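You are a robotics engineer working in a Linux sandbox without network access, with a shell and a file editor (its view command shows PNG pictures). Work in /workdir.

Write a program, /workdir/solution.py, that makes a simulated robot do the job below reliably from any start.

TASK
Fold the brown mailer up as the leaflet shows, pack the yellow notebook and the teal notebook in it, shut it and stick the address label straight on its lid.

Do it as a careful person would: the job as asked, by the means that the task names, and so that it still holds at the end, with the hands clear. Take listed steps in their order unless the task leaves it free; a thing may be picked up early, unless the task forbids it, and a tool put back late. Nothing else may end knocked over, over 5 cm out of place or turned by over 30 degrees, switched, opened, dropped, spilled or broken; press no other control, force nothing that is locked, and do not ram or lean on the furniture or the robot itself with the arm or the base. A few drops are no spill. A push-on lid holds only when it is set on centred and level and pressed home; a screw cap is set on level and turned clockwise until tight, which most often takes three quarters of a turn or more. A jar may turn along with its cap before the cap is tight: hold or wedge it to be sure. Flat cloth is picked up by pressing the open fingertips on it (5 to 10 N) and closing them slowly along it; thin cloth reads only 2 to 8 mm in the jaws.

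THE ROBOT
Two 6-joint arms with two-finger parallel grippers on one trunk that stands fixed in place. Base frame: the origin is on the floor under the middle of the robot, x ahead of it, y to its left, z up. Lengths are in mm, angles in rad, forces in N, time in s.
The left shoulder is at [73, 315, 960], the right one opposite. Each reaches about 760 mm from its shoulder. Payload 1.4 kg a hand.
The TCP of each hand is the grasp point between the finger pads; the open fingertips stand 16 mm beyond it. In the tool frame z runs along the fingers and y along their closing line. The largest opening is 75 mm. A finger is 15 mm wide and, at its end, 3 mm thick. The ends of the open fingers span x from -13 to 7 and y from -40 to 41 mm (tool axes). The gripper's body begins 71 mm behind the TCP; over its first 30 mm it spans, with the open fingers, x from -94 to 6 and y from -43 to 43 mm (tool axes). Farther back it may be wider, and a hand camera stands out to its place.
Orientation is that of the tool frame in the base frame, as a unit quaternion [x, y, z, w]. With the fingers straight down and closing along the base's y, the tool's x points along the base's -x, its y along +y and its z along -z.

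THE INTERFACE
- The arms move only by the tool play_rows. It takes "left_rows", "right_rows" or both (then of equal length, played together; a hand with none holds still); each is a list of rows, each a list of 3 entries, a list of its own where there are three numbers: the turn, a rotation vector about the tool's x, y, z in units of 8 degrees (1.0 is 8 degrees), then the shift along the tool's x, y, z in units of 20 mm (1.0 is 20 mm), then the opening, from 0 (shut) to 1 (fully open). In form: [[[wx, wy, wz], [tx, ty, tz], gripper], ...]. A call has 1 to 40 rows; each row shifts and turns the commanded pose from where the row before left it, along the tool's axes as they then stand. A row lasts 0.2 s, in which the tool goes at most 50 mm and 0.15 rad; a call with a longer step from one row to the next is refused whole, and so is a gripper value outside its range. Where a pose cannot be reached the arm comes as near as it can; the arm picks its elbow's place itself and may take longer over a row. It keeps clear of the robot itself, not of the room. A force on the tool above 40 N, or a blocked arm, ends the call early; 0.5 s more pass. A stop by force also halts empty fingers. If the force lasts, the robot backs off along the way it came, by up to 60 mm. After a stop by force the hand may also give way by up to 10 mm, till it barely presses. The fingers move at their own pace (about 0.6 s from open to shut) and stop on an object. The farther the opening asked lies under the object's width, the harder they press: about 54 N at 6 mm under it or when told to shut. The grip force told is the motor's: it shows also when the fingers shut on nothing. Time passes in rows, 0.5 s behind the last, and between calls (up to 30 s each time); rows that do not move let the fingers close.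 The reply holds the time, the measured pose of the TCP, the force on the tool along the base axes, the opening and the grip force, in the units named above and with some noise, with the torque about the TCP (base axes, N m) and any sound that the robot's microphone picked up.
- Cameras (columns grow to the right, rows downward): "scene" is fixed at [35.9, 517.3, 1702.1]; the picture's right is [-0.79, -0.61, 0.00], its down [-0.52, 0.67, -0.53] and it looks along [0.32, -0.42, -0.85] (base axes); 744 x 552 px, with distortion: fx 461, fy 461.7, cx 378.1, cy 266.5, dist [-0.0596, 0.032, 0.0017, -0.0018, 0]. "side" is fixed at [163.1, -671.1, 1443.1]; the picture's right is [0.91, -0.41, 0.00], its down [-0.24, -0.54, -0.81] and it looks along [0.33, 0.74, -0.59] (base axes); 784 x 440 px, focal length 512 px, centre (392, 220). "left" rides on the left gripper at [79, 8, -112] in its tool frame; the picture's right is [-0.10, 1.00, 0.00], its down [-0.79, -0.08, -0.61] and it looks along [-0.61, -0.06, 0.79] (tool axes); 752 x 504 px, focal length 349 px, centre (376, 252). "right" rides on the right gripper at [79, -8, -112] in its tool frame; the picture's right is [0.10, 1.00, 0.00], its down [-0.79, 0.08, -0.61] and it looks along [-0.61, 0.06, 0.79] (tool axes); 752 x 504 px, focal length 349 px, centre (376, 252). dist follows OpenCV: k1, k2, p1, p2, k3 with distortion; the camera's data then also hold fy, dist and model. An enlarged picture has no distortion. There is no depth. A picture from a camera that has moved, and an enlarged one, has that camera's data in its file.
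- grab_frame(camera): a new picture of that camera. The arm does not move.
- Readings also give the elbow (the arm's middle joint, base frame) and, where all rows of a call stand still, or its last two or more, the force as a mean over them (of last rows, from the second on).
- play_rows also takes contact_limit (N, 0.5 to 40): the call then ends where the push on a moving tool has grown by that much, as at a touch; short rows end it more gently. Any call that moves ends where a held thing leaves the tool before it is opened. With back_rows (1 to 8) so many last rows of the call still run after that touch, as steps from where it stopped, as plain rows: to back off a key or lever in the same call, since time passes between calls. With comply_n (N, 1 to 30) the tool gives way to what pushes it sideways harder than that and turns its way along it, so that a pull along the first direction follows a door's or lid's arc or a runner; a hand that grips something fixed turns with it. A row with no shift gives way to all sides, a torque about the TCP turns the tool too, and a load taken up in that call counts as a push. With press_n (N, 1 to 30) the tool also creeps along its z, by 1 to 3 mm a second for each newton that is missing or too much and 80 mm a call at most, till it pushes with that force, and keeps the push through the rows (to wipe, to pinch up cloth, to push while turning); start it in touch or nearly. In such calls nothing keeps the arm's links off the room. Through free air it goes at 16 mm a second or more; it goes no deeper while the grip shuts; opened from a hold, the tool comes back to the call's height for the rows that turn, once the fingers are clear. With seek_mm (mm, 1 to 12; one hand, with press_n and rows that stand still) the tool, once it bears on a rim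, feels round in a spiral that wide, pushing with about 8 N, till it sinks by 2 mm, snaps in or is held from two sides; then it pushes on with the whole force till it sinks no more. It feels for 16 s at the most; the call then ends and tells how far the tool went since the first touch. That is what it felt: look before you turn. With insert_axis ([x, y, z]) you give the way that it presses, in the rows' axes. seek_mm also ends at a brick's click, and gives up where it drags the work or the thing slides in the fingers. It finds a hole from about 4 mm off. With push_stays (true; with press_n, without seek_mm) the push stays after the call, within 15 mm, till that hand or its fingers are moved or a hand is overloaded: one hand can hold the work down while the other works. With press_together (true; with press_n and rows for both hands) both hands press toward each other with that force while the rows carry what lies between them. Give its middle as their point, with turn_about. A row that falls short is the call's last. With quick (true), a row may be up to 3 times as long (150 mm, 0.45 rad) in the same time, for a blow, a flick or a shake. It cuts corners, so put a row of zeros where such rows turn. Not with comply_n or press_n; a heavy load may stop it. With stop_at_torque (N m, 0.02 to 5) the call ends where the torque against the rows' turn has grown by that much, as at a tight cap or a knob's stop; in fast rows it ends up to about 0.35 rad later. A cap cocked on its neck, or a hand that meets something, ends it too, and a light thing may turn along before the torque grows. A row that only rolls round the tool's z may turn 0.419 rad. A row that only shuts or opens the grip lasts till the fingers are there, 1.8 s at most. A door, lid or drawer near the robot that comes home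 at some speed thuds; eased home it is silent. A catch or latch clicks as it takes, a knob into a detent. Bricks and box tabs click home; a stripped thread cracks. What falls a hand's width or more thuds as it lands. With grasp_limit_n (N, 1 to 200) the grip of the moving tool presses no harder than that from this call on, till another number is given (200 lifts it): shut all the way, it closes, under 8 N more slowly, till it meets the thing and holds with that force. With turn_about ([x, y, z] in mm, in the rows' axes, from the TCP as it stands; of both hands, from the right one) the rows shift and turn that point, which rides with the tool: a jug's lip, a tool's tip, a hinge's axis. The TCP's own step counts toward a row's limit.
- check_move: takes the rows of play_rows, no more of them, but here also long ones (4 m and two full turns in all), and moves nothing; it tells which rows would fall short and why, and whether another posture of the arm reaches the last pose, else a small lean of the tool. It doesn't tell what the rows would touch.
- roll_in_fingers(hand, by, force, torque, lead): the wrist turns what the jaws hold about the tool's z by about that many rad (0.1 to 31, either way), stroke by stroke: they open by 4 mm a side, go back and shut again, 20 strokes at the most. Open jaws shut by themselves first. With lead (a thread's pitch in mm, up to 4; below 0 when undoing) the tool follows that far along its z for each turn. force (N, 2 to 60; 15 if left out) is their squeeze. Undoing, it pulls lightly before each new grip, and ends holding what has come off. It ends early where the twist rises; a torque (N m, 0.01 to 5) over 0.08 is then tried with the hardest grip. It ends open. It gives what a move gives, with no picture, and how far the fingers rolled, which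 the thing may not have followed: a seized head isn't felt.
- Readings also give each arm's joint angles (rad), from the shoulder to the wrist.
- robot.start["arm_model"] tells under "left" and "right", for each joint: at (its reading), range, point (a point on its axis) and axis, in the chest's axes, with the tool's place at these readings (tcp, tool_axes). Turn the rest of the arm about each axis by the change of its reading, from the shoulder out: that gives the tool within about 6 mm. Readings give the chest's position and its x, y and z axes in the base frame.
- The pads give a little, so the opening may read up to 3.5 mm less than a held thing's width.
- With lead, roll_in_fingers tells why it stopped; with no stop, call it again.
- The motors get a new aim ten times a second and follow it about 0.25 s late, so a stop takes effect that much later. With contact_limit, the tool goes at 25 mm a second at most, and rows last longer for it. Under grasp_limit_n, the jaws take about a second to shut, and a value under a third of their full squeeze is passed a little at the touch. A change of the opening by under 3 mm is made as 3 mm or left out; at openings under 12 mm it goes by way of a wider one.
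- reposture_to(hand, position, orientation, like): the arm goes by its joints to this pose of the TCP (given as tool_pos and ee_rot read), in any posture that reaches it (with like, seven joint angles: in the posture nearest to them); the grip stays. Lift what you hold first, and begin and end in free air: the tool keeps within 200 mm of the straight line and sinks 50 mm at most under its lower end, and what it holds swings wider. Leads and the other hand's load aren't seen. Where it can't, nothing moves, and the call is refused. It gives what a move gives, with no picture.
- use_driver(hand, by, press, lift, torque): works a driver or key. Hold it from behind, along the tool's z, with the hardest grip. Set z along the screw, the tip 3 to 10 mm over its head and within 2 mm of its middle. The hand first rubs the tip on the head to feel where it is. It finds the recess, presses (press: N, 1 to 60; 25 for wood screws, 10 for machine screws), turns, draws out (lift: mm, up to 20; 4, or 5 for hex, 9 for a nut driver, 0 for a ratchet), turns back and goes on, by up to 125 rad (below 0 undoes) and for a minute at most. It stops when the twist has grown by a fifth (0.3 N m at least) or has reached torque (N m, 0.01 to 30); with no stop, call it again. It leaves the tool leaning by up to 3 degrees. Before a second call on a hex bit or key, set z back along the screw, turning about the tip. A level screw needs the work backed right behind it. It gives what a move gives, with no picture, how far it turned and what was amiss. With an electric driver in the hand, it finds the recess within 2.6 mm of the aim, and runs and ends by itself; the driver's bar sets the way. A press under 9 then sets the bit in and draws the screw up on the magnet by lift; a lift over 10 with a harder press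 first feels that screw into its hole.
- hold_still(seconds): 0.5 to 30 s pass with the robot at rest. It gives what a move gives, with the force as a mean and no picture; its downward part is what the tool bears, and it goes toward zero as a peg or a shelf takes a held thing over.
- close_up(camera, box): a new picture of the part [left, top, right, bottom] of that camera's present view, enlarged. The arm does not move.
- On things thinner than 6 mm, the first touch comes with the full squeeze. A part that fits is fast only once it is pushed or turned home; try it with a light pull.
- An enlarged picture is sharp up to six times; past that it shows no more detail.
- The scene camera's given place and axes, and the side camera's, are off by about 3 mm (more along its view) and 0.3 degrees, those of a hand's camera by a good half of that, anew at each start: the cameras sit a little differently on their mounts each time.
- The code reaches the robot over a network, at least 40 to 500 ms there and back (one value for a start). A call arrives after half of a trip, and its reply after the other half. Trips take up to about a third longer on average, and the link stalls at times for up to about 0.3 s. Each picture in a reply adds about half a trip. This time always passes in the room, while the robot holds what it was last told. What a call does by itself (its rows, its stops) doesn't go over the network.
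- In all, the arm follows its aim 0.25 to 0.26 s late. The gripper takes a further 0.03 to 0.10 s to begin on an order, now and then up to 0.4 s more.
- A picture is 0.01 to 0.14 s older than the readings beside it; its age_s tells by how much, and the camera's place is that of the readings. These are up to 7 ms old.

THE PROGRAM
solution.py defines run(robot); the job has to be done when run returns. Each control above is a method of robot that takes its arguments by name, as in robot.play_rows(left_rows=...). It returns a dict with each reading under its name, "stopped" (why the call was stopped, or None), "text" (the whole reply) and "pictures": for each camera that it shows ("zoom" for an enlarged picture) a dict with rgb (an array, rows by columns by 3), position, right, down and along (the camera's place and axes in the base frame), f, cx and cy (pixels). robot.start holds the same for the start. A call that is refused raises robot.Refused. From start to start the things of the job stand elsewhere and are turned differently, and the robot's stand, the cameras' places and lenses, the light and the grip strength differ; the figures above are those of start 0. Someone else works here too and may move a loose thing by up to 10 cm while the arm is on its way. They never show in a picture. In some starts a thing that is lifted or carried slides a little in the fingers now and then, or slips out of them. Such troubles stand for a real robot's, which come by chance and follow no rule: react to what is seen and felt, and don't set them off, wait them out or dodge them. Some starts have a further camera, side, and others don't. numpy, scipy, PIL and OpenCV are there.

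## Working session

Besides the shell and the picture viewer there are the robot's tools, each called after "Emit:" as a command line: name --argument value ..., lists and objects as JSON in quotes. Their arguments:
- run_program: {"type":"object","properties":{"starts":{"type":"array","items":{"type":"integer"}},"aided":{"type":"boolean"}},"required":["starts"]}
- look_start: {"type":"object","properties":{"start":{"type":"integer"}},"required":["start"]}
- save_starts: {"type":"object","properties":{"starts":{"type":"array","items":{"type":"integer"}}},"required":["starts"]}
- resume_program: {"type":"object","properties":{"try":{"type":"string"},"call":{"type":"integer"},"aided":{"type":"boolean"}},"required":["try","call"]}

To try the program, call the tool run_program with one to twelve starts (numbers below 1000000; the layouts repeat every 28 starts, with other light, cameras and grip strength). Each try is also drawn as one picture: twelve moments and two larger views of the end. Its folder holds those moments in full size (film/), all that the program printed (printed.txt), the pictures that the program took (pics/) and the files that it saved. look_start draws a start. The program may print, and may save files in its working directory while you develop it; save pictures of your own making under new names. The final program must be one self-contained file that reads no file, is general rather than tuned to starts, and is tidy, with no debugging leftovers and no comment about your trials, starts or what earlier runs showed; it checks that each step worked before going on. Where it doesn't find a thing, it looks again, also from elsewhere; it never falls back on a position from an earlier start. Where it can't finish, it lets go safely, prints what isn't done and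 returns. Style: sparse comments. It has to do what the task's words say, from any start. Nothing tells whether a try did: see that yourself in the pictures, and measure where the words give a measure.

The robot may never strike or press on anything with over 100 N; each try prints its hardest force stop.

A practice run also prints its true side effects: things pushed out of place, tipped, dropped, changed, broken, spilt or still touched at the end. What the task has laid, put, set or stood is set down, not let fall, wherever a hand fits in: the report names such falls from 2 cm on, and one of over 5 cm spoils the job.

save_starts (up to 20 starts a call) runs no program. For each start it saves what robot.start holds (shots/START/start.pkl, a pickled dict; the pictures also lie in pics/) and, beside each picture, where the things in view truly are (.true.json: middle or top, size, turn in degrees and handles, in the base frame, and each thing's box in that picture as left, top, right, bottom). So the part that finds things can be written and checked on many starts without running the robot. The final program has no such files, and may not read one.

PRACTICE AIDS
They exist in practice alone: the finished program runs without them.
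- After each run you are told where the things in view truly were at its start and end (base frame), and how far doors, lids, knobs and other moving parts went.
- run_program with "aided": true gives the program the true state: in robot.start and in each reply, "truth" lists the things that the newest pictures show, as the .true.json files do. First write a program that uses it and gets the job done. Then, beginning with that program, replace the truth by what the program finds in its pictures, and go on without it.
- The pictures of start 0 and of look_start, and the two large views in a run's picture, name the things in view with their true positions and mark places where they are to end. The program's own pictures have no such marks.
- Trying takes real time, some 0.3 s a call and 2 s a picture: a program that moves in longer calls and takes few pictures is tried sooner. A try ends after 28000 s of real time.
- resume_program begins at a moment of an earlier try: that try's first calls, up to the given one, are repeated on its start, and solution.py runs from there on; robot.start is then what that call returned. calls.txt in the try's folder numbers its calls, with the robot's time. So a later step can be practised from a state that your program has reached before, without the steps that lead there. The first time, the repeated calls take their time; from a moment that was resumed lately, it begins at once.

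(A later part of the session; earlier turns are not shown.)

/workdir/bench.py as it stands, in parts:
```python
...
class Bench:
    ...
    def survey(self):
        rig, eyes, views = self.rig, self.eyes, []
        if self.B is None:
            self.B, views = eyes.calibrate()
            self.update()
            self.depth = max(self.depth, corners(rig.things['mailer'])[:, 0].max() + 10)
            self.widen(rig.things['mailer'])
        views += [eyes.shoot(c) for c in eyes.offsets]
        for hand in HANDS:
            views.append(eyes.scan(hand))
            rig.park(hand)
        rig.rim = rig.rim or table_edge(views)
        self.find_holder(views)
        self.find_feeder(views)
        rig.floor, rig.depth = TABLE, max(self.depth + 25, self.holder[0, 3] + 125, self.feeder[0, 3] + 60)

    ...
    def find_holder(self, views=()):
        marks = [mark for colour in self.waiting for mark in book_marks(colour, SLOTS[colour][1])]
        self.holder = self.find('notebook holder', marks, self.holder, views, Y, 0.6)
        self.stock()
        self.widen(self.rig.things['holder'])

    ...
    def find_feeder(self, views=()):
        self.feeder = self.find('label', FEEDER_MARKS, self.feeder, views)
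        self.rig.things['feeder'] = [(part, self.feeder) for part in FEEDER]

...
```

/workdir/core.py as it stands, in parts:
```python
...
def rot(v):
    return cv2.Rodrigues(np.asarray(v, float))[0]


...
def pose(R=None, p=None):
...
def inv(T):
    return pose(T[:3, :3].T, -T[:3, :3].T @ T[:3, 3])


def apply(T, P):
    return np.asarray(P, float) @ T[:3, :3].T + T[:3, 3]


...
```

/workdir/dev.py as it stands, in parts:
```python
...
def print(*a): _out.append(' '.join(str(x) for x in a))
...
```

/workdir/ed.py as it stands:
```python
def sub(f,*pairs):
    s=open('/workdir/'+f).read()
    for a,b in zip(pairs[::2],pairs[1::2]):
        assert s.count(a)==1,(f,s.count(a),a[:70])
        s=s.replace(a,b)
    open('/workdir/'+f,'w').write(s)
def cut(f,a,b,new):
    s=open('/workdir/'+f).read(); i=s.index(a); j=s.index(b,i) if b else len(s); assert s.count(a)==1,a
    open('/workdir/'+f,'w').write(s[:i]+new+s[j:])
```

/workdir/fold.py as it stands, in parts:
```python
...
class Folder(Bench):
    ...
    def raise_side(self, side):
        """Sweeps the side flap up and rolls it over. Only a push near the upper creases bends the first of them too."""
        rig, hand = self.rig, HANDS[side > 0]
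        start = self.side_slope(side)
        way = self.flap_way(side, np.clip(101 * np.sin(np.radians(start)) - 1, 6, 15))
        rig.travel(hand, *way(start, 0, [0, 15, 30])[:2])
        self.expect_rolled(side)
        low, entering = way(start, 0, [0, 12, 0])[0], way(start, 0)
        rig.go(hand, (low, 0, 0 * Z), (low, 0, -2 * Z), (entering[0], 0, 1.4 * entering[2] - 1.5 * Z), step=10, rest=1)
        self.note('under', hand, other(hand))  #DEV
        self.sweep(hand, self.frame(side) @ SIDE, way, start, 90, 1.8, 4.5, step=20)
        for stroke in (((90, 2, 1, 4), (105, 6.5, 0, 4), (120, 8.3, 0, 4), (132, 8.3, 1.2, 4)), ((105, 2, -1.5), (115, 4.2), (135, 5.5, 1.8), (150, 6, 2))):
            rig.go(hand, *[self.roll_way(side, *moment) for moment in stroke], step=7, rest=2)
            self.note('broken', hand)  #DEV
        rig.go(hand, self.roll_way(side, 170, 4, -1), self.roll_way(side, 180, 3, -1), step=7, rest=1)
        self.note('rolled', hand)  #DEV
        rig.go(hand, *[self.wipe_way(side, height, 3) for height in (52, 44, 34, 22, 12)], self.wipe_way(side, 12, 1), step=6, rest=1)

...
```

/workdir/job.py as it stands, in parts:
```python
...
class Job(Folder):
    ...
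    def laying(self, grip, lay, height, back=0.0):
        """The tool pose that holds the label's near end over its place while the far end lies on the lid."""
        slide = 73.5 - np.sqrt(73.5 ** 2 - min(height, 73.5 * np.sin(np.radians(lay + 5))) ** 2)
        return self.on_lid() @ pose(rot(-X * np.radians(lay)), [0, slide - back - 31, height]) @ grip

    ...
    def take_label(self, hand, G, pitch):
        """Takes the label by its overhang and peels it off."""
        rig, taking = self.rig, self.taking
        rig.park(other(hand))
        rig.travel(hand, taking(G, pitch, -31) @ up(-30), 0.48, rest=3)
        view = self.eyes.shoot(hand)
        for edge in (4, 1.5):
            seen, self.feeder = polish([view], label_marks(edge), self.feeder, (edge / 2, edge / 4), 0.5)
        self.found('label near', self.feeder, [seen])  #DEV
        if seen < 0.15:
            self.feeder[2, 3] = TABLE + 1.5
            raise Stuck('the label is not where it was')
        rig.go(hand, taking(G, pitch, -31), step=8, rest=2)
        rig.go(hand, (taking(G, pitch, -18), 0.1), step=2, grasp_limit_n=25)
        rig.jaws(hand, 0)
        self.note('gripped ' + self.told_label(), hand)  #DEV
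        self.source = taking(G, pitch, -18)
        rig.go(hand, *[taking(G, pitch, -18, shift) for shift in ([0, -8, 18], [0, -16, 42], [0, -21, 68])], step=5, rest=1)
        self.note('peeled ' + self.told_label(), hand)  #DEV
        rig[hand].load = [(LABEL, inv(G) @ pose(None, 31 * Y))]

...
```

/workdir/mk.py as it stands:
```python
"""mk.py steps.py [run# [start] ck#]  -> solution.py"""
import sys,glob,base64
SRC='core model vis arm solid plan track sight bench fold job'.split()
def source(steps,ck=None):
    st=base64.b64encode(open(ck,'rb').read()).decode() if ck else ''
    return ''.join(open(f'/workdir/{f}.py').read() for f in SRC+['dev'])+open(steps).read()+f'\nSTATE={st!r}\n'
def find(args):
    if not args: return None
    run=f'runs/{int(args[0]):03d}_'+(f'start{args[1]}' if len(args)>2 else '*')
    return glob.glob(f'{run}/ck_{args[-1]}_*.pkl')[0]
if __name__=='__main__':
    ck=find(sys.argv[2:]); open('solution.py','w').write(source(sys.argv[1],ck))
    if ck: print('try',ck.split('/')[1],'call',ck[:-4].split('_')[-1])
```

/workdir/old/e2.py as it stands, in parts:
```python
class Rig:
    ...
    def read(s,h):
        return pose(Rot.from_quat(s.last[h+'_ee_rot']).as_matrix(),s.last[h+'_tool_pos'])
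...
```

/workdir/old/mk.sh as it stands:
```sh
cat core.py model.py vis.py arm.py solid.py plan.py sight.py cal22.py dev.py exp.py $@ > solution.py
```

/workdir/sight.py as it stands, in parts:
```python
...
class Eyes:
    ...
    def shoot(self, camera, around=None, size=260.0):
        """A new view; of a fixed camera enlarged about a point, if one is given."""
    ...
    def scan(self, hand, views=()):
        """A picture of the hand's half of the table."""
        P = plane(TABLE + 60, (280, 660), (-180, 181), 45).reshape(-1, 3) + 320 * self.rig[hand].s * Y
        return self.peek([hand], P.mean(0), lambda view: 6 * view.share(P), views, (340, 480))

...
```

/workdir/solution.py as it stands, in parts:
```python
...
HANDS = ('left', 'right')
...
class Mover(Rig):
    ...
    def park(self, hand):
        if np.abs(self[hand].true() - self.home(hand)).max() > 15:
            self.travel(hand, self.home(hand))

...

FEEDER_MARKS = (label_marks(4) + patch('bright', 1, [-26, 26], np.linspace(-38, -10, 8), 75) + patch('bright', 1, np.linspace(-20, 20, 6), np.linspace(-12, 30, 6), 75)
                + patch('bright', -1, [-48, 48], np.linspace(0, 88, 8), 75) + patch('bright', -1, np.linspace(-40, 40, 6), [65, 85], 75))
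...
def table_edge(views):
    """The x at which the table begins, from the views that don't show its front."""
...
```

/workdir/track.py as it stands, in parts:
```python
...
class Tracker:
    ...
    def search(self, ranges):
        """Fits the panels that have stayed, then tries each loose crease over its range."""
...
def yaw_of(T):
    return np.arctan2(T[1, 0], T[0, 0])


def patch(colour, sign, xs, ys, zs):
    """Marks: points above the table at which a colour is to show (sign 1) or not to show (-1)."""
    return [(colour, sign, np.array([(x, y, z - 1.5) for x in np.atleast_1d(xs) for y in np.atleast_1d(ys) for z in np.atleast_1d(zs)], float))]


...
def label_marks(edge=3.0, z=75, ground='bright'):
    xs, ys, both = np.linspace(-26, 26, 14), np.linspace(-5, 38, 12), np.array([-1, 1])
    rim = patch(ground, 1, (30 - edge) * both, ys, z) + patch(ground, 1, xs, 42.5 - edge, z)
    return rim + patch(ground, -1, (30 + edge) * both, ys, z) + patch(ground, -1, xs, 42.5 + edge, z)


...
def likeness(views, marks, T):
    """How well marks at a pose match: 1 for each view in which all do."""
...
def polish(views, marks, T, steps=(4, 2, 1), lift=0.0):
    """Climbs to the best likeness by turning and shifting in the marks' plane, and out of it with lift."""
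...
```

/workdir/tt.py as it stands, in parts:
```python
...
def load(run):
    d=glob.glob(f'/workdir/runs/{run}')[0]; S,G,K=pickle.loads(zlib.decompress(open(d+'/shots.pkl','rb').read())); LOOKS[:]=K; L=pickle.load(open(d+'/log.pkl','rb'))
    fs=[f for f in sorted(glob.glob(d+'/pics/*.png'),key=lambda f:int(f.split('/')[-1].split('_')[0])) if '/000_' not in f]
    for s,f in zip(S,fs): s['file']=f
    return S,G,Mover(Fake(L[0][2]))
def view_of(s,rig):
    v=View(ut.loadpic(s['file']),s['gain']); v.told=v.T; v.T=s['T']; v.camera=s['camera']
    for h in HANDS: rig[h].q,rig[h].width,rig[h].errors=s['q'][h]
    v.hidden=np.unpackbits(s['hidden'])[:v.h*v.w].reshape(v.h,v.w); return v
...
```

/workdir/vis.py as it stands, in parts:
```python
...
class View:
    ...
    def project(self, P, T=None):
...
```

```bash
cd /workdir && grep -n -B14 -A12 "label is not in the fingers" runs/076_start420006/notes.txt | cut -c1-200; grep -n -A8 "found label near" runs/076_start{124443,21758,8995,65663}/notes.txt | cut -c1-170 | grep -v resync | grep -E "near|gripped|peeled|held"; grep -h "^== END" -A1 runs/076_*/notes.txt | grep -v END | cut -c1-100
```

```text
258-resync left 2 [-1.   0.   1.5]
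259-look q=0.81 n=326 lesc unsure err:  #510 B=(394.6,27.5,-88.9) 
260-resync right 1 [-1.   0.1 -3.5]
261-look q=0.78 n=530 lescri err:  #513 B=(394.6,27.4,-88.7) 
262-== stick the label on 0 #514 t=1328 real=1686 cpu=139
263-resync right 2 [ 0.  -1.  -0.8]
264-found label #517 [ 468.  -309.1  761.5] -91.4 [0.86] err [2.1 1.8 0. ] 2.6
265-found label #519 [ 468.  -311.9  761.5] -93.4 [0.84, 0.86] err [ 2.2 -1.   0. ] 0.6
266-fit right [ 20.6 -14.7  37.8] 13.7
267-found label near #521 [ 455.5 -306.7  761.3] -93.0 [0.26] err [-10.3   4.2  -0.2] 1.0
268-gripped L[339.4  64.5  73.5] yaw-5 tilt0 #524 B=(394.9,27.2,-88.9)  |r e=[-1.4 -1.5 -1. ] F=[ 0.9  1.6 -0.1] w=0
269-peeled L[339.4  64.5  73.5] yaw-5 tilt0 #525 B=(394.9,27.2,-88.9)  |r e=[-0.4  0.2  0.8] F=[ 1.2  2.1 -0.7] w=0
270-above L[339.7  64.2  73.5] yaw-5 tilt0 #526 B=(394.5,27.4,-88.8)  |r e=[-1.3 -0.4 -0.8] F=[ 0.3  0.5 -0.2] w=0
271-found label held #528 [407.1  28.7 860.8] -88.9 [0.0] err [-58.8 339.6  25.8] 5.1
272:Trying again to stick the label on: the label is not in the fingers.
273-look q=0.80 n=354 risc err: x+1.3 #538 B=(394.6,27.4,-88.7) 
274-== stick the label on 1 #538 t=1404 real=1746 cpu=148
275-found label #540 [ 466.8 -314.1  761.5] -94.4 [0.88] err [ 1.  -3.2  0. ] -0.4
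276-found label #542 [ 468.1 -310.9  761.5] -94.2 [0.88, 0.79] err [2.2 0.  0. ] -0.1
277-fit right [ 20.1 -15.2  37.9] 13.8
278-found label near #544 [ 457.7 -306.1  760.7] -91.9 [0.27] err [-8.2  4.8 -0.8] 2.1
279-gripped L[339.4  65.5  78.5] yaw-5 tilt0 #547 B=(394.9,27.2,-88.9)  |r e=[0.6 1.8 4.6] F=[ 0.3  0.8 -1.2] w=0
280-peeled L[336.9  41.5 127.5] yaw-5 tilt27 #548 B=(394.9,27.2,-88.9)  |r e=[0.2 1.1 0.7] F=[0.2 0.8 0.2] w=0
281-above L[ 3.8 22.3 95.5] yaw-1 tilt43 #549 B=(394.5,27.4,-88.8)  |r e=[ 0.7  1.8 -0.3] F=[ 0.3 -1.   0.3] w=0
282-found label held #551 [421.   25.  851.5] -90.5 [0.54] err [ 4.1  0.9 -5.5] -0.5
283-fit left [-61.4  28.7  -9.1  42.4 334.4] 20.0
284-down 55 L[ 1.6  9.2 89.5] yaw-0 tilt44 #554 B=(394.6,27.5,-88.9)  |r e=[0.7 1.9 0.3] F=[-0.4  0.2 -0. ] w=0
runs/076_start124443/notes.txt:264:found label near #513 [ 436.9 -231.5  761.5] -108.3 [0.39] err [ 0.5 -0.6  0. ] -0.3
runs/076_start124443/notes.txt-265-gripped L[234.4  25.4  78.5] yaw-18 tilt0 #516 B=(410.8,2.4,-89.7)  |r e=[-0.6  1.2  1.6] F=[-0.4 -2.5 -0.6] w=0
runs/076_start124443/notes.txt-266-peeled L[226.2   3.8 135.5] yaw-18 tilt25 #517 B=(410.8,2.3,-89.8)  |r e=[-1.1  2.4  1.6] F=[-0.4  0.2  0.4] w=0
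runs/076_start124443/notes.txt-268-found label held #520 [427.    4.5 862. ] -90.0 [0.71] err [ 2.6  1.4 -3. ] -0.0
runs/076_start21758/notes.txt:275:found label near #542 [ 414.2 -457.7  761.5] -82.4 [0.53] err [5.6 2.5 0. ] 1.4
runs/076_start21758/notes.txt-276-gripped L[372.2  15.1  84.5] yaw6 tilt1 #545 B=(397.6,-88.0,-90.0)  |r e=[-0.1 -0.3  0.2] F=[ 2.6  4.3 -3. ] w=1
runs/076_start21758/notes.txt-277-peeled L[375.3 -12.9 131.5] yaw7 tilt48 #546 B=(397.6,-88.0,-90.0)  |r e=[-1.4  1.5  0.9] F=[ 1.6  2.3 -1.7] w=0
runs/076_start21758/notes.txt-279-found label held #549 [411.8 -89.6 863.2] -92.1 [0.82] err [ 2.5  0.6 -0.8] -0.3
runs/076_start8995/notes.txt:266:found label near #527 [ 364.7 -298.9  761.9] -87.1 [0.44] err [8.  1.6 0.4] -0.3
runs/076_start8995/notes.txt-267-gripped L[286.9 -44.6  83.5] yaw3 tilt0 #530 B=(404.9,-13.5,-89.9)  |r e=[-0.6 -0.7  2.3] F=[0.5 3.2 0.1] w=0
runs/076_start8995/notes.txt-268-peeled L[289.9 -70.6 132.5] yaw3 tilt45 #531 B=(404.9,-13.5,-89.9)  |r e=[1.  0.7 3.4] F=[ 0.1  1.1 -0.4] w=0
runs/076_start8995/notes.txt-270-found label held #534 [413.6 -17.5 863.7] -89.8 [0.96] err [-0.1 -0.3 -0.3] 0.0
runs/076_start65663/notes.txt:306:found label near #582 [ 405.2 -492.9  764.5] -53.7 [0.29] err [3.9 0.5 3. ] 0.4
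runs/076_start65663/notes.txt-307-gripped L[ 460.6 -152.2   80.5] yaw17 tilt7 #585 B=(397.4,-7.3,-71.1)  |r e=[1.1 0.4 2.9] F=[ 0.2 -0.1 -0. ] w=1
runs/076_start65663/notes.txt-308-peeled L[ 467.1 -173.4  133.5] yaw17 tilt24 #586 B=(397.4,-7.3,-71.1)  |r e=[ 0.1  2.1 -1.1] F=[-0.4 -1.1  0.8] w=1
runs/076_start65663/notes.txt-312-found label held #590 [409.6  -3.3 860.3] -71.3 [0.86] err [ 3.1  0.  -1.7] 0.8
L[ 2.3 -4.3 47.5] yaw1 tilt2[ 6.8 13.9  5.5] tilt180[-0.2 13.9 12.5] tilt180 #552 B=(410.7,2.4,-89.8
--
L[ 2.1 -1.7 47.5] yaw1 tilt2[ 7.6 13.8  5.5] tilt180[ 9.6 13.8 12.5] tilt180 #530 B=(393.4,-76.2,-91
--
L[ 2.6 -2.3 47.5] yaw1 tilt2[ 5.1 11.7  5.5] tilt180[ 0.1 11.6 12.5] tilt180 #581 B=(397.6,-87.7,-90
--
L[ 3.2 -4.1 47.5] yaw-0 tilt2[ 1.4 13.9  5.5] tilt180[ 5.4 14.  12.5] tilt180 #513 B=(392.3,-46.0,-9
--
L[ 1.1 -9.  47.5] yaw-1 tilt2[ 3.3 12.4  5.5] tilt180[ 2.3 12.4 12.5] tilt180 #563 B=(400.5,-16.4,-9
--
L[ 2.2 -1.3 47.5] yaw-1 tilt2[ 3.5 13.7  5.5] tilt180[ 2.5 13.7 12.5] tilt180 #509 B=(404.3,9.5,-88.
--
L[ 2.1 -5.3 47.5] yaw1 tilt2[ 6.7 14.9  5.5] tilt180[ 7.7 14.9 12.5] tilt180 #583 B=(394.1,27.4,-88.
--
L[ 0.   2.7 47.5] yaw-0 tilt2[ 7.8 14.   5.5] tilt180[ 5.8 14.  12.5] tilt180 #527 B=(402.4,-11.5,-8
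--
L[-2.6 -4.4 47.5] yaw0 tilt2[ 0.3 11.9  5.5] tilt180[ 1.3 11.6 12.5] tilt180 #622 B=(397.4,-7.3,-71.
--
L[-1.9 -5.8 47.5] yaw-1 tilt2[ 1.3 11.4  5.5] tilt180[ 0.3 11.4 12.5] tilt180 #537 B=(402.9,-12.8,-9
--
L[-0.3 -0.  47.5] yaw0 tilt2[-3.7 13.2  5.5] tilt180[ 1.3 13.3 12.5] tilt180 #566 B=(404.7,-13.6,-90
```

```bash
cd /workdir && cat > /tmp/lab2.py <<'E'
import sys; sys.path.insert(0,'/workdir')
from tt import *
import re
ims=[]
for run in ['420006','65663','8995','565664']:
    d='/workdir/runs/076_start'+run
    S,G,rig=load(d.split('/')[-1])
    notes=open(d+'/notes.txt').read()
    m=re.search(r'found label near #(\d+) \[(.*?)\] (\S+)',notes); n=int(m[1]); p=np.array(m[2].split(),float); T=pose(rot(Z*np.radians(float(m[3]))),p)
    s=[s for s in S if s['n']==n][0]; v=view_of(s,rig)
    tr=s['truth']['address label']; c=apply(G,tr['centre'])-73.5*Z; T0=pose(rot(Z*(np.radians(tr['yaw'])+yaw_of(G))),c)
    im=v.rgb.copy(); im[v.hidden>0]//=2
    for TT,col in((T,(255,0,0)),(T0,(0,160,255))):
        P=apply(TT,[[-30,-42.5,73.5],[30,-42.5,73.5],[30,42.5,73.5],[-30,42.5,73.5]])
        cv2.polylines(im,[np.int32(v.project(P))],True,col,1)
    ims.append(im); print(run,likeness([v],label_marks(1.5),T),likeness([v],label_marks(1.5),T0),likeness([v],label_marks(4),T),likeness([v],label_marks(4),T0))
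cv2.imwrite('/workdir/v.png',np.vstack([np.hstack(ims[:2]),np.hstack(ims[2:])])[...,::-1])
E
python /tmp/lab2.py
```

```text
420006 0.26252326 0.19777152 0.40237275 0.31150365
65663 0.28631583 0.016055997 0.5669765 0.1766905
8995 0.43765506 0.13823839 0.5183378 0.23363201
565664 0.397294 0.29916337 0.5234934 0.4842858
```

View /workdir/v.png

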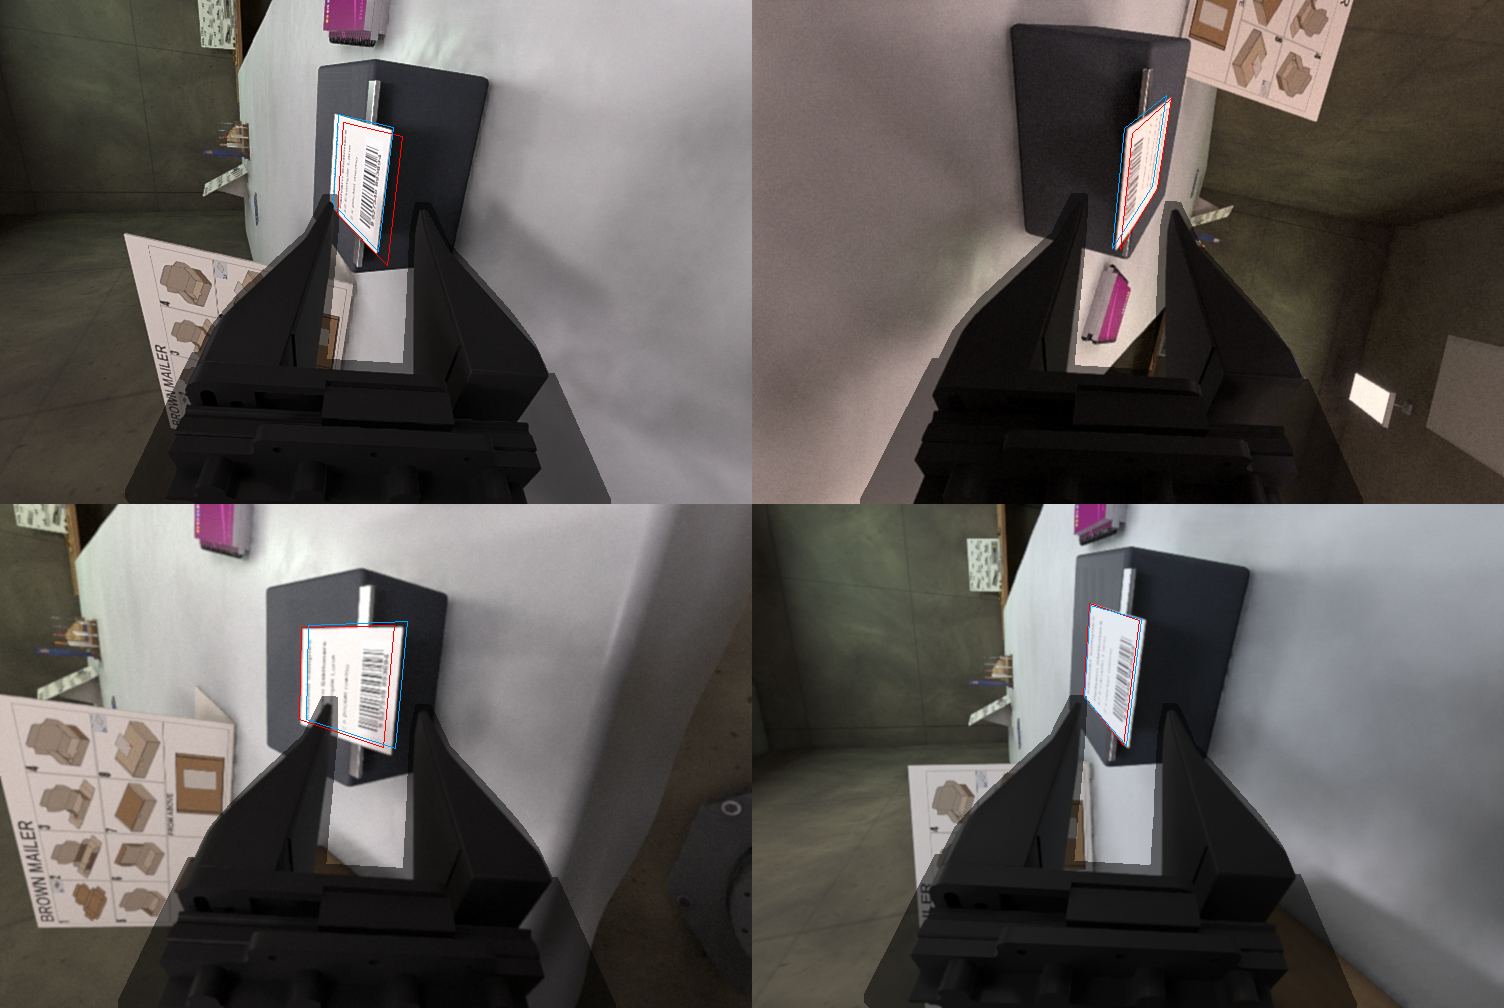

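```bash
cd /workdir && cat > /tmp/lab3.py <<'E'
import sys; sys.path.insert(0,'/workdir')
from tt import *
import re
def near_marks(edge):
    xs, ys, both = np.linspace(-26, 26, 14), np.linspace(-39, -23, 6), np.array([-1, 1])
    return label_marks(edge) + patch('bright',1,xs,edge-42.5,75)+patch('bright',-1,xs,-edge-42.5,75)+patch('bright',1,(30-edge)*both,ys,75)+patch('bright',-1,(30+edge)*both,ys,75)
ims=[]
for d in sorted(glob.glob('/workdir/runs/07[46]_*')):
    notes=open(d+'/notes.txt').read()
    ms=list(re.finditer(r'found label #\d+ \[([^\]]*?)\] (\S+)[^\n]*\n(?:(?!found label)[^\n]*\n)*?found label near #(\d+) \[(.*?)\] (\S+)',notes))
    if not ms: continue
    S,G,rig=load(d.split('/')[-1])
    for m in ms:
        n=int(m[3]); T1=pose(rot(Z*np.radians(float(m[2]))),np.array(m[1].split(),float))
        s=[s for s in S if s['n']==n][0]; v=view_of(s,rig)
        tr=s['truth']['address label']; c=apply(G,tr['centre'])-73.5*Z; T0=pose(rot(Z*(np.radians(tr['yaw'])+yaw_of(G))),c)
        out=f'{d[-6:]} before {(inv(T0)@T1)[:3,3]}'
        im=v.rgb.copy(); im[v.hidden>0]//=2
        for mk,col in ((label_marks,(255,0,0)),(near_marks,(0,200,0))):
            T=T1
            for edge in (4,1.5): seen,T=polish([v],mk(edge),T,(edge/2,edge/4),0.5)
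            D=inv(T0)@T; out+=f' | {seen:.2f} {D[:3,3]} {np.degrees(yaw_of(D)):.1f}'
            P=apply(T,[[-30,-42.5,73.5],[30,-42.5,73.5],[30,42.5,73.5],[-30,42.5,73.5]])
            cv2.polylines(im,[np.int32(v.project(P)*16)],True,col,1,cv2.LINE_AA,4)
        print(out); u=np.int32(v.project(apply(T0,[0,0,73.5]))); u=np.clip(u,100,[v.w-100,v.h-100]); ims.append(cv2.resize(im[u[1]-100:u[1]+100,u[0]-80:u[0]+80],None,fx=1.5,fy=1.5))
ims+=[0*ims[0]]*(-len(ims)%6)
cv2.imwrite('/workdir/v.png',np.vstack([np.hstack(ims[i:i+6]) for i in range(0,len(ims),6)])[...,::-1])
E
python /tmp/lab3.py
```

```text
tart29 before [-1.9  1.5  0. ] | 0.42 [-2.5 -0.3  0. ] -1.5 | 0.56 [-2.4 -2.8 -1. ] 0.1
tart38 before [-3.6 -0.3  0. ] | 0.70 [-4.9  1.4 -0.6] -0.5 | 0.78 [-3.9 -2.6  2.9] -0.2
tart41 before [-1.8  0.7  0. ] | 0.39 [-0.1  0.8  1.2] 0.1 | 0.48 [-0.5 -0.7 -0.4] -0.3
124443 before [-2.2  0.1  0. ] | 0.38 [0.1 0.7 0. ] -0.7 | 0.57 [ 0.5 -2.5  0.2] -0.2
140340 before [-1.9 -1.8  0. ] | 0.48 [-1.4 -1.7 -0.1] -0.1 | 0.66 [-1.6 -3.2  0.5] -0.6
t21758 before [-0.1  1.3  0. ] | 0.53 [-1.9  5.8  0. ] 1.3 | 0.64 [-2.2  1.1  2.2] 0.2
276533 before [-2.4  1.3  0. ] | 0.46 [1.  2.4 1. ] -0.4 | 0.44 [1.3 0.9 1.4] -0.1
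t28054 before [-1.1  2.6  0. ] | 0.61 [ 0.2  3.3 -0.1] -0.4 | 0.70 [ 0.  -0.1  1.8] -0.5
339402 before [-2.4  3.2  0. ] | 0.51 [-0.1  4.4  2. ] -0.1 | 0.39 [-2.4  3.9 -0.2] 1.1
420006 before [0.8 2.2 0. ] | 0.26 [ -3.2 -10.9   0. ] 1.2 | 0.57 [-1.2 -1.3  1.5] -0.7
420006 before [-0.2  2.3  0. ] | 0.27 [-4.6 -8.1 -1. ] 1.7 | 0.49 [-0.7  1.5  0.8] -1.6
565664 before [-1.9  0.2  0. ] | 0.39 [-0.   1.3  0.4] -1.1 | 0.54 [-0.  -4.4  0.2] -0.7
t65663 before [0.3 1.4 0. ] | 0.28 [2.2 3.5 3. ] 1.3 | 0.39 [ 0.7 -1.9  1.5] -0.3
707071 before [0.3 1.5 0. ] | 0.52 [-0.2 -0.5  0. ] 0.6 | 0.65 [ 0.8 -4.6  0.5] 0.6
rt8995 before [-0.4  1.3  0. ] | 0.44 [-1.5  8.   0.4] -0.8 | 0.46 [-2.6  3.5  2.9] -0.5
```

View /workdir/v.png

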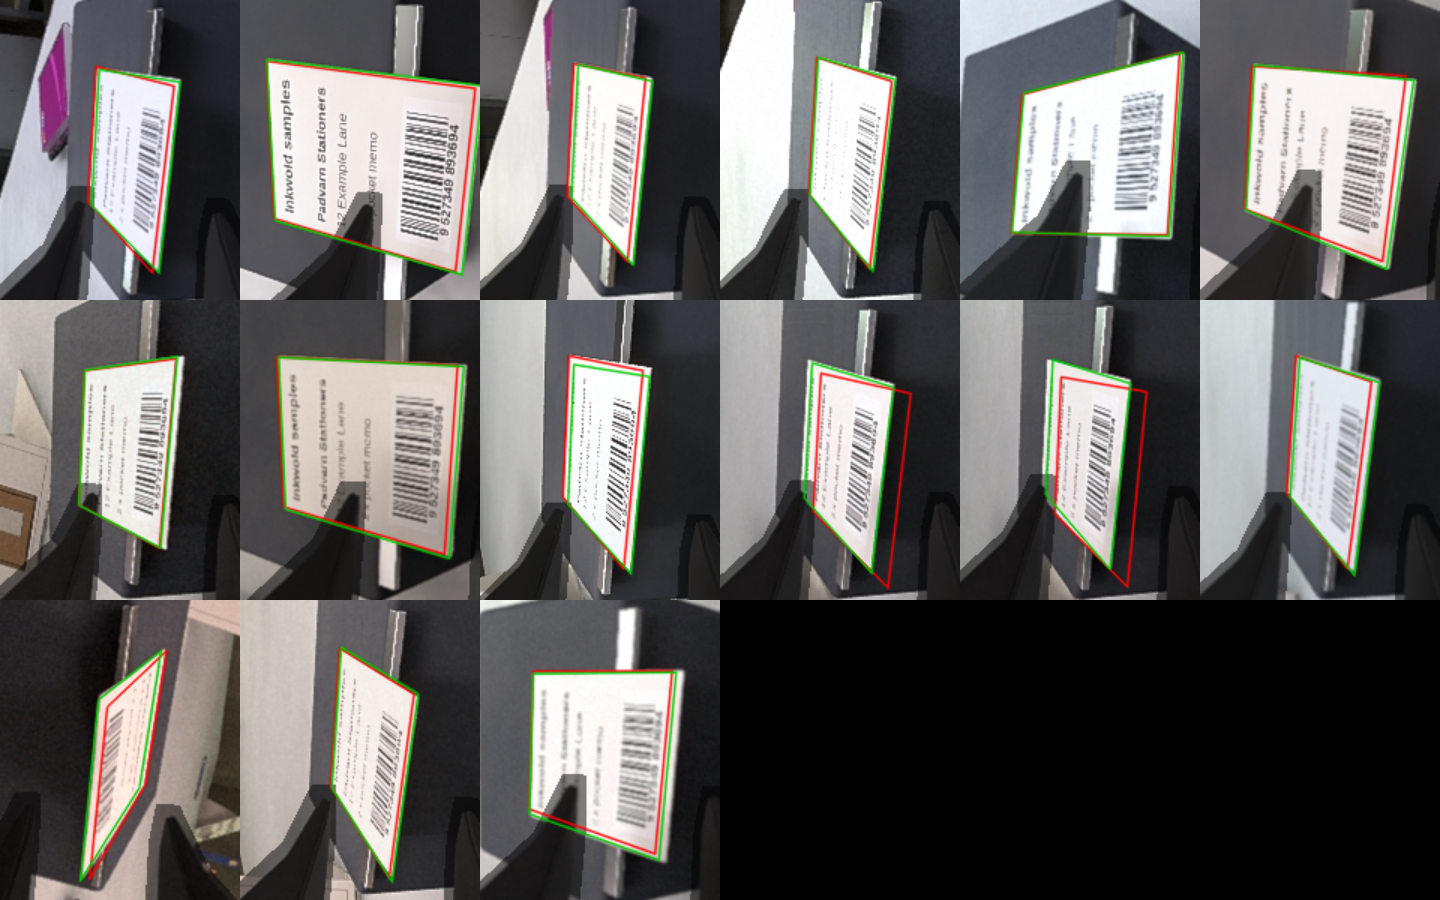

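```bash
cd /workdir && cat > /tmp/e.py <<'E'
import sys; sys.path.insert(0,'/workdir')
from ed import *
sub('sight.py',"""FEEDER_MARKS = (""","""def overhang_marks(edge):
    xs, ys, both = np.linspace(-26, 26, 14), np.linspace(-39, -23, 6), np.array([-1, 1])
    return [mark for s in (1, -1) for mark in patch('bright', s, xs, s * edge - 42.5, 75) + patch('bright', s, (30 - s * edge) * both, ys, 75)]


FEEDER_MARKS = (""")
sub('job.py',"polish([view], label_marks(edge), self.feeder,","polish([view], label_marks(edge) + overhang_marks(edge), self.feeder,")
sub('job.py',"if seen < 0.15:","if seen < 0.2:")
sub('job.py',"[0, slide - back - 31, height]","[0, slide - back - 27.5, height]")
sub('bench.py',"""        views += [eyes.shoot(c) for c in eyes.offsets]
        for hand in HANDS:
            views.append(eyes.scan(hand))
            rig.park(hand)
        rig.rim = rig.rim or table_edge(views)
        self.find_holder(views)
        self.find_feeder(views)
""","""        wide = [eyes.shoot(c) for c in eyes.offsets]
        for hand in HANDS:
            wide.append(eyes.scan(hand))
            rig.park(hand)
        rig.rim = rig.rim or table_edge(views + wide)
        self.find_holder(views + wide)
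        self.find_feeder(wide)
""")
sub('fold.py',"(((90, 2, 1, 4), (105, 6.5, 0, 4), (120, 8.3, 0, 4), (132, 8.3, 1.2, 4)), ((105, 2, -1.5), (115, 4.2), (135, 5.5, 1.8), (150, 6, 2)))","(((90, 2, 1, 4), (105, 6.5, 0.7, 4), (120, 8.3, 1.5, 4), (132, 8.3, 2.6, 4)), ((105, 2, -1.5), (115, 4.2, 0.5), (135, 5.5, 2.3), (150, 6, 2.3)))")
E
python /tmp/e.py && cat > tidy.py <<'E'
"""tidy.py -> solution.py (final form)"""
import re,ast,collections
from mk import SRC
HEAD='''"""Folds the mailer, packs both notebooks, shuts it and sticks the label on its lid.

The arms are soft and their readings are off, so they are first calibrated on the flat mailer, and forces are made by commanding
poses beyond the contact. After each move the mailer's creases are measured in pictures, and a move that fell short is made again.
"""
'''
src=HEAD+''.join(open(f'/workdir/{f}.py').read() for f in SRC)
src=''.join(l for l in src.splitlines(True) if '#DEV' not in l and 'set_printoptions' not in l)
open('/workdir/solution.py','w').write(src)
tree=ast.parse(src); used=collections.Counter()
for n in ast.walk(tree):
    if isinstance(n,ast.Name) and isinstance(n.ctx,ast.Load): used[n.id]+=1
    if isinstance(n,ast.Attribute) and isinstance(n.ctx,ast.Load): used[n.attr]+=1
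for n in ast.walk(tree):
    names=[n.name] if isinstance(n,(ast.FunctionDef,ast.ClassDef)) else [n.id] if isinstance(n,ast.Name) and isinstance(n.ctx,ast.Store) else [n.attr] if isinstance(n,ast.Attribute) and isinstance(n.ctx,ast.Store) else [a.asname or a.name for a in n.names] if isinstance(n,(ast.Import,ast.ImportFrom)) else []
    for k in names:
        if not used[k] and not k.startswith('_') and k!='run': print('unused',k,n.lineno)
    if isinstance(n,ast.FunctionDef):
        loads={m.id for m in ast.walk(n) if isinstance(m,ast.Name) and isinstance(m.ctx,ast.Load)}
        for k in {m.id for m in ast.walk(n) if isinstance(m,ast.Name) and isinstance(m.ctx,ast.Store)}|{a.arg for a in n.args.args}:
            if k not in loads and k not in('_','self'): print('unused local',k,'in',n.name)
print(len(src.splitlines()),'lines; longest',max(map(len,src.splitlines())))
E
python tidy.py
echo "Dev.HELP=False; UNTIL=7" > /tmp/st7.py; python mk.py /tmp/st7.py 76 848493 6
```

```text
try 076_start848493 call 285
Traceback (most recent call last):
  File "/tmp/e.py", line 3, in <module>
    sub('sight.py',"""FEEDER_MARKS = (""","""def overhang_marks(edge):
    ~~~^^^^^^^^^^^^^^^^^^^^^^^^^^^^^^^^^^^^^^^^^^^^^^^^^^^^^^^^^^^^^^^
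        xs, ys, both = np.linspace(-26, 26, 14), np.linspace(-39, -23, 6), np.array([-1, 1])
        ^^^^^^^^^^^^^^^^^^^^^^^^^^^^^^^^^^^^^^^^^^^^^^^^^^^^^^^^^^^^^^^^^^^^^^^^^^^^^^^^^^^^
    ...<2 lines>...
    
    
    FEEDER_MARKS = (""")
    ^^^^^^^^^^^^^^^^^^^^
  File "/workdir/ed.py", line 4, in sub
    assert s.count(a)==1,(f,s.count(a),a[:70])
           ^^^^^^^^^^^^^
AssertionError: ('sight.py', 0, 'FEEDER_MARKS = (')
python3.13: can't open file '/workdir/tidy.py': [Errno 2] No such file or directory
```

```bash
cd /workdir && grep -l "^FEEDER_MARKS" *.py; sed -i "s/^sub('sight.py',\"\"\"FEEDER_MARKS/sub('track.py',\"\"\"FEEDER_MARKS/" /tmp/e.py && python /tmp/e.py; cat > tidy.py <<'E'
"""tidy.py -> solution.py (final form)"""
import re,ast,collections
from mk import SRC
HEAD='''"""Folds the mailer, packs both notebooks, shuts it and sticks the label on its lid.

The arms are soft and their readings are off, so they are first calibrated on the flat mailer, and forces are made by commanding
poses beyond the contact. After each move the mailer's creases are measured in pictures, and a move that fell short is made again.
"""
'''
src=HEAD+''.join(open(f'/workdir/{f}.py').read() for f in SRC)
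src=''.join(l for l in src.splitlines(True) if '#DEV' not in l and 'set_printoptions' not in l)
open('/workdir/solution.py','w').write(src)
tree=ast.parse(src); used=collections.Counter()
for n in ast.walk(tree):
    if isinstance(n,ast.Name) and isinstance(n.ctx,ast.Load): used[n.id]+=1
    if isinstance(n,ast.Attribute) and isinstance(n.ctx,ast.Load): used[n.attr]+=1
for n in ast.walk(tree):
    names=[n.name] if isinstance(n,(ast.FunctionDef,ast.ClassDef)) else [n.id] if isinstance(n,ast.Name) and isinstance(n.ctx,ast.Store) else [n.attr] if isinstance(n,ast.Attribute) and isinstance(n.ctx,ast.Store) else [a.asname or a.name for a in n.names] if isinstance(n,(ast.Import,ast.ImportFrom)) else []
    for k in names:
        if not used[k] and not k.startswith('_') and k!='run': print('unused',k,n.lineno)
    if isinstance(n,ast.FunctionDef):
        loads={m.id for m in ast.walk(n) if isinstance(m,ast.Name) and isinstance(m.ctx,ast.Load)}
        for k in {m.id for m in ast.walk(n) if isinstance(m,ast.Name) and isinstance(m.ctx,ast.Store)}|{a.arg for a in n.args.args}:
            if k not in loads and k not in('_','self'): print('unused local',k,'in',n.name)
print(len(src.splitlines()),'lines; longest',max(map(len,src.splitlines())))
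E
python tidy.py; python mk.py /tmp/st7.py 76 848493 6; grep -c overhang_marks solution.py
```

```text
solution.py
track.py
2347 lines; longest 206
try 076_start848493 call 285
2
```

Emit:
resume_program --try "076_start848493" --call 285 --aided true

```text
start 848493: the program ran to its end; ended at 973 s after 45 calls; force stops 1, the hardest at 40 N; side effects: none; picture: runs/077_start848493/film.png
truly, at the start (base frame, mm): brown mailer middle [427.0, 75.0, 761.0], turned -117.0 degrees; yellow notebook middle [500.0, 472.0, 815.0], turned 180.0 degrees; brown mailer inside top [431.0, 73.0, 763.0], turned -117.0 degrees; teal notebook middle [481.0, 419.0, 815.0], turned 180.0 degrees; address label middle [403.0, -283.0, 835.0], turned -74.0 degrees; brown mailer right front ear middle [296.0, 4.0, 761.0], turned to -0.0 degrees (shut 90.0, open 0.0); brown mailer right inner wall middle [347.0, -83.0, 761.0], turned to 0.0 degrees (shut 90.0, open 0.0); brown mailer right wall top middle [359.0, -59.0, 761.0], turned to 0.0 degrees (shut 90.0, open 0.0); brown mailer right outer wall middle [372.0, -34.0, 761.0], turned to 0.0 degrees (shut 90.0, open 0.0); brown mailer front wall middle [350.0, 114.0, 761.0], turned to 0.0 degrees (shut 90.0, open 0.0); brown mailer right back ear middle [448.0, -73.0, 761.0], turned to 0.0 degrees (shut 90.0, open 0.0); brown mailer back wall middle [504.0, 36.0, 761.0], turned to -0.0 degrees (shut 90.0, open 0.0); label feeder middle [442.0, -272.0, 797.0], turned -74.0 degrees; brown mailer right lid wing middle [535.0, -97.0, 761.0], turned to 0.0 degrees (shut 90.0, open 0.0); brown mailer left front ear middle [406.0, 222.0, 761.0], turned to -0.0 degrees (shut 90.0, open 0.0); brown mailer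 left outer wall middle [483.0, 184.0, 761.0], turned to 0.0 degrees (shut 90.0, open 0.0)
truly, at the end (base frame, mm): brown mailer middle [391.0, -11.0, 761.0], turned -90.0 degrees; yellow notebook middle [500.0, 472.0, 815.0], turned 180.0 degrees; brown mailer inside top [395.0, -11.0, 763.0], turned -90.0 degrees; teal notebook middle [481.0, 419.0, 815.0], turned 180.0 degrees; address label middle [403.0, -283.0, 835.0], turned -74.0 degrees; label feeder middle [442.0, -272.0, 797.0], turned -74.0 degrees; sample holder middle [490.0, 445.0, 776.0], turned -110.0 degrees; brown mailer right lid wing middle [446.0, -116.0, 873.0], turned to 0.0 degrees (shut 90.0, open 0.0); brown mailer right wall top middle [391.0, -106.0, 810.0], turned to 81.7 degrees (shut 90.0, open 0.0); brown mailer left lid wing middle [447.0, 93.0, 873.0], turned to 0.0 degrees (shut 90.0, open 0.0); brown mailer right outer wall middle [391.0, -109.0, 786.0], turned to 89.5 degrees (shut 90.0, open 0.0); brown mailer right inner wall middle [391.0, -102.0, 787.0], turned to 97.3 degrees (shut 90.0, open 0.0); brown mailer left wall top middle [392.0, 84.0, 810.0], turned to 86.0 degrees (shut 90.0, open 0.0); brown mailer left front ear middle [356.0, 84.0, 785.0], turned to 89.5 degrees (shut 90.0, open 0.0); brown mailer right back ear middle [426.0, -106.0, 785.0], turned to 89.5 degrees (shut 90.0, open 0.0); brown mailer left outer wall middle [392.0, 88.0, 786.0], turned to 89.4 degrees (shut 90.0, open 0.0)
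truly, parts that move: brown mailer right front ear turns from 90 (shut) to 0 (open) degrees: -0 at the start, -29.9 to 146.8 on the way, 89.5 at the end; brown mailer right inner wall turns from 90 (shut) to 0 (open) degrees: 0 at the start, -0.1 to 110.1 on the way, 97.3 at the end; brown mailer right wall top turns from 90 (shut) to 0 (open) degrees: 0 at the start, -0.3 to 98.7 on the way, 81.7 at the end; brown mailer right outer wall turns from 90 (shut) to 0 (open) degrees: 0 at the start, -0.1 to 90.6 on the way, 89.5 at the end; brown mailer front wall turns from 90 (shut) to 0 (open) degrees: 0 at the start, 0 to 147.1 on the way, 89.4 at the end; brown mailer right back ear turns from 90 (shut) to 0 (open) degrees: 0 at the start, -27.9 to 145.9 on the way, 89.5 at the end; brown mailer back wall turns from 90 (shut) to 0 (open) degrees: -0 at the start, -0 to 146.6 on the way, 89.4 at the end; brown mailer right lid wing turns from 90 (shut) to 0 (open) degrees: 0 at the start, 0 to 0 on the way, 0 at the end
```

```bash
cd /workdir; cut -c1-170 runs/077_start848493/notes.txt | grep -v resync
```

```text
== fold a side wall 0 #285 t=830 real=641 cpu=1
settle [399.6 -12.6 -90.1] 1 -> None -19 1
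fit left [131.   33.8 209.8   0.2] 20.0
fit left [128.6  23.4 203.6   0.2] 19.4
fit right [-53.3 -30.7  52.6  26.3 277.9] 9.9
glance 203/209 x+2.1 y-1.0
ear #292 B=(399.1,-13.0,-90.3) bearL=148 |l e=[0.2 3.2 1.6] F=[ 0.4  0.3 -0.7] w=0
ear #296 B=(399.0,-12.9,-90.3) fearL=146 bearL=87 |l e=[-3.2 -2.9 -2.5] F=[ 0.9 -0.5 -0.9] w=0
look q=0.91 n=394 lesc err:  #300 B=(399.2,-12.8,-90.3) fearL=86
under #302 B=(399.1,-12.9,-90.3)  |l e=[-3.1  0.3  2.4] F=[ 4.8  0.1 -2.6] w=0 |r e=[ 2.9 -2.6 -1.4] F=[ -2.7   0.4 -19.9] w=0
sweep 25 lag 2 rho 99/98 R 1.8 #303 B=(399.1,-12.9,-90.3) outerL=4 innerL=28 topL=10
sweep 43 lag 4 rho 95/95 R 2.1 #304 B=(399.1,-12.9,-90.3) outerL=16 innerL=33 topL=14
sweep 60 lag -5 rho 91/91 R 2.8 #305 B=(399.0,-12.9,-90.3) outerL=38 innerL=42 topL=16
sweep 84 lag -6 rho 76/73 R 1.9 #306 B=(399.0,-12.9,-90.3) fearL=88 outerL=76 innerL=32 topL=12 bearL=88
sweep 90 lag -2 rho 71/68 R 1.0 #307 B=(399.0,-12.9,-90.3) outerL=82 innerL=28 topL=10
broken #308 B=(399.0,-12.9,-90.3) fearL=90 outerL=91 innerL=36 topL=48 bearL=91 |l e=[ 4.5 -1.4 -2.2] F=[ 3.2 -1.  -5.1] w=52
broken #309 B=(399.0,-12.9,-90.3) innerL=38 topL=52 |l e=[ 7.8  1.2 -1.8] F=[-0.6 -1.2 -3.8] w=52
rolled #310 B=(399.0,-12.9,-90.3) topL=65 |l e=[ 4.9  0.6 -0.2] F=[ 0.  -0.6 -1.5] w=52
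wiped #311 B=(399.3,-12.9,-90.5) innerL=55 topL=99 bearL=90 |l e=[0.8 2.1 2.4] F=[-0.   0.1 -2. ] w=28
tilt 0 0 25 #313 B=(399.6,-12.9,-90.5) innerL=110 topL=70 |l e=[1.  2.  3.1] F=[ 0.1 -0.3 -0.7] w=9
tilt 0 -3 25 #314 B=(399.6,-12.9,-90.5)  |l e=[1.  2.6 2.9] F=[-0.  -0.4  2.1] w=9
tilt 6 0 25 #315 B=(399.6,-12.9,-90.5) innerL=106 topL=74 |l e=[2.  3.4 3.5] F=[-0.8 -0.2  1.7] w=10
  [316] heard: click .. heard: click, click
tilt 12 5 25 #316 B=(400.1,-13.0,-90.6) innerL=100 topL=80 |l e=[2.  2.5 2.6] F=[-0.6 -0.3 -2.2] w=13
ridge #321 B=(400.1,-13.0,-90.6) front=89 innerL=93 topL=86 |l e=[-0.6 -1.   1.7] F=[  0.1   0.9 -16.5] w=0
look q=0.91 n=451 lesc err:  #328 B=(400.3,-12.7,-90.5) back=89 outerL=89
== END 0 #330 t=973 real=798 cpu=20
L[272.1  12.   73.5] yaw16 tilt0[-431.3   86.2   53.5] tilt90[-484.4  104.8   53.5] tilt90 #330 B=(399.9,-12.8,-90.3) 
```

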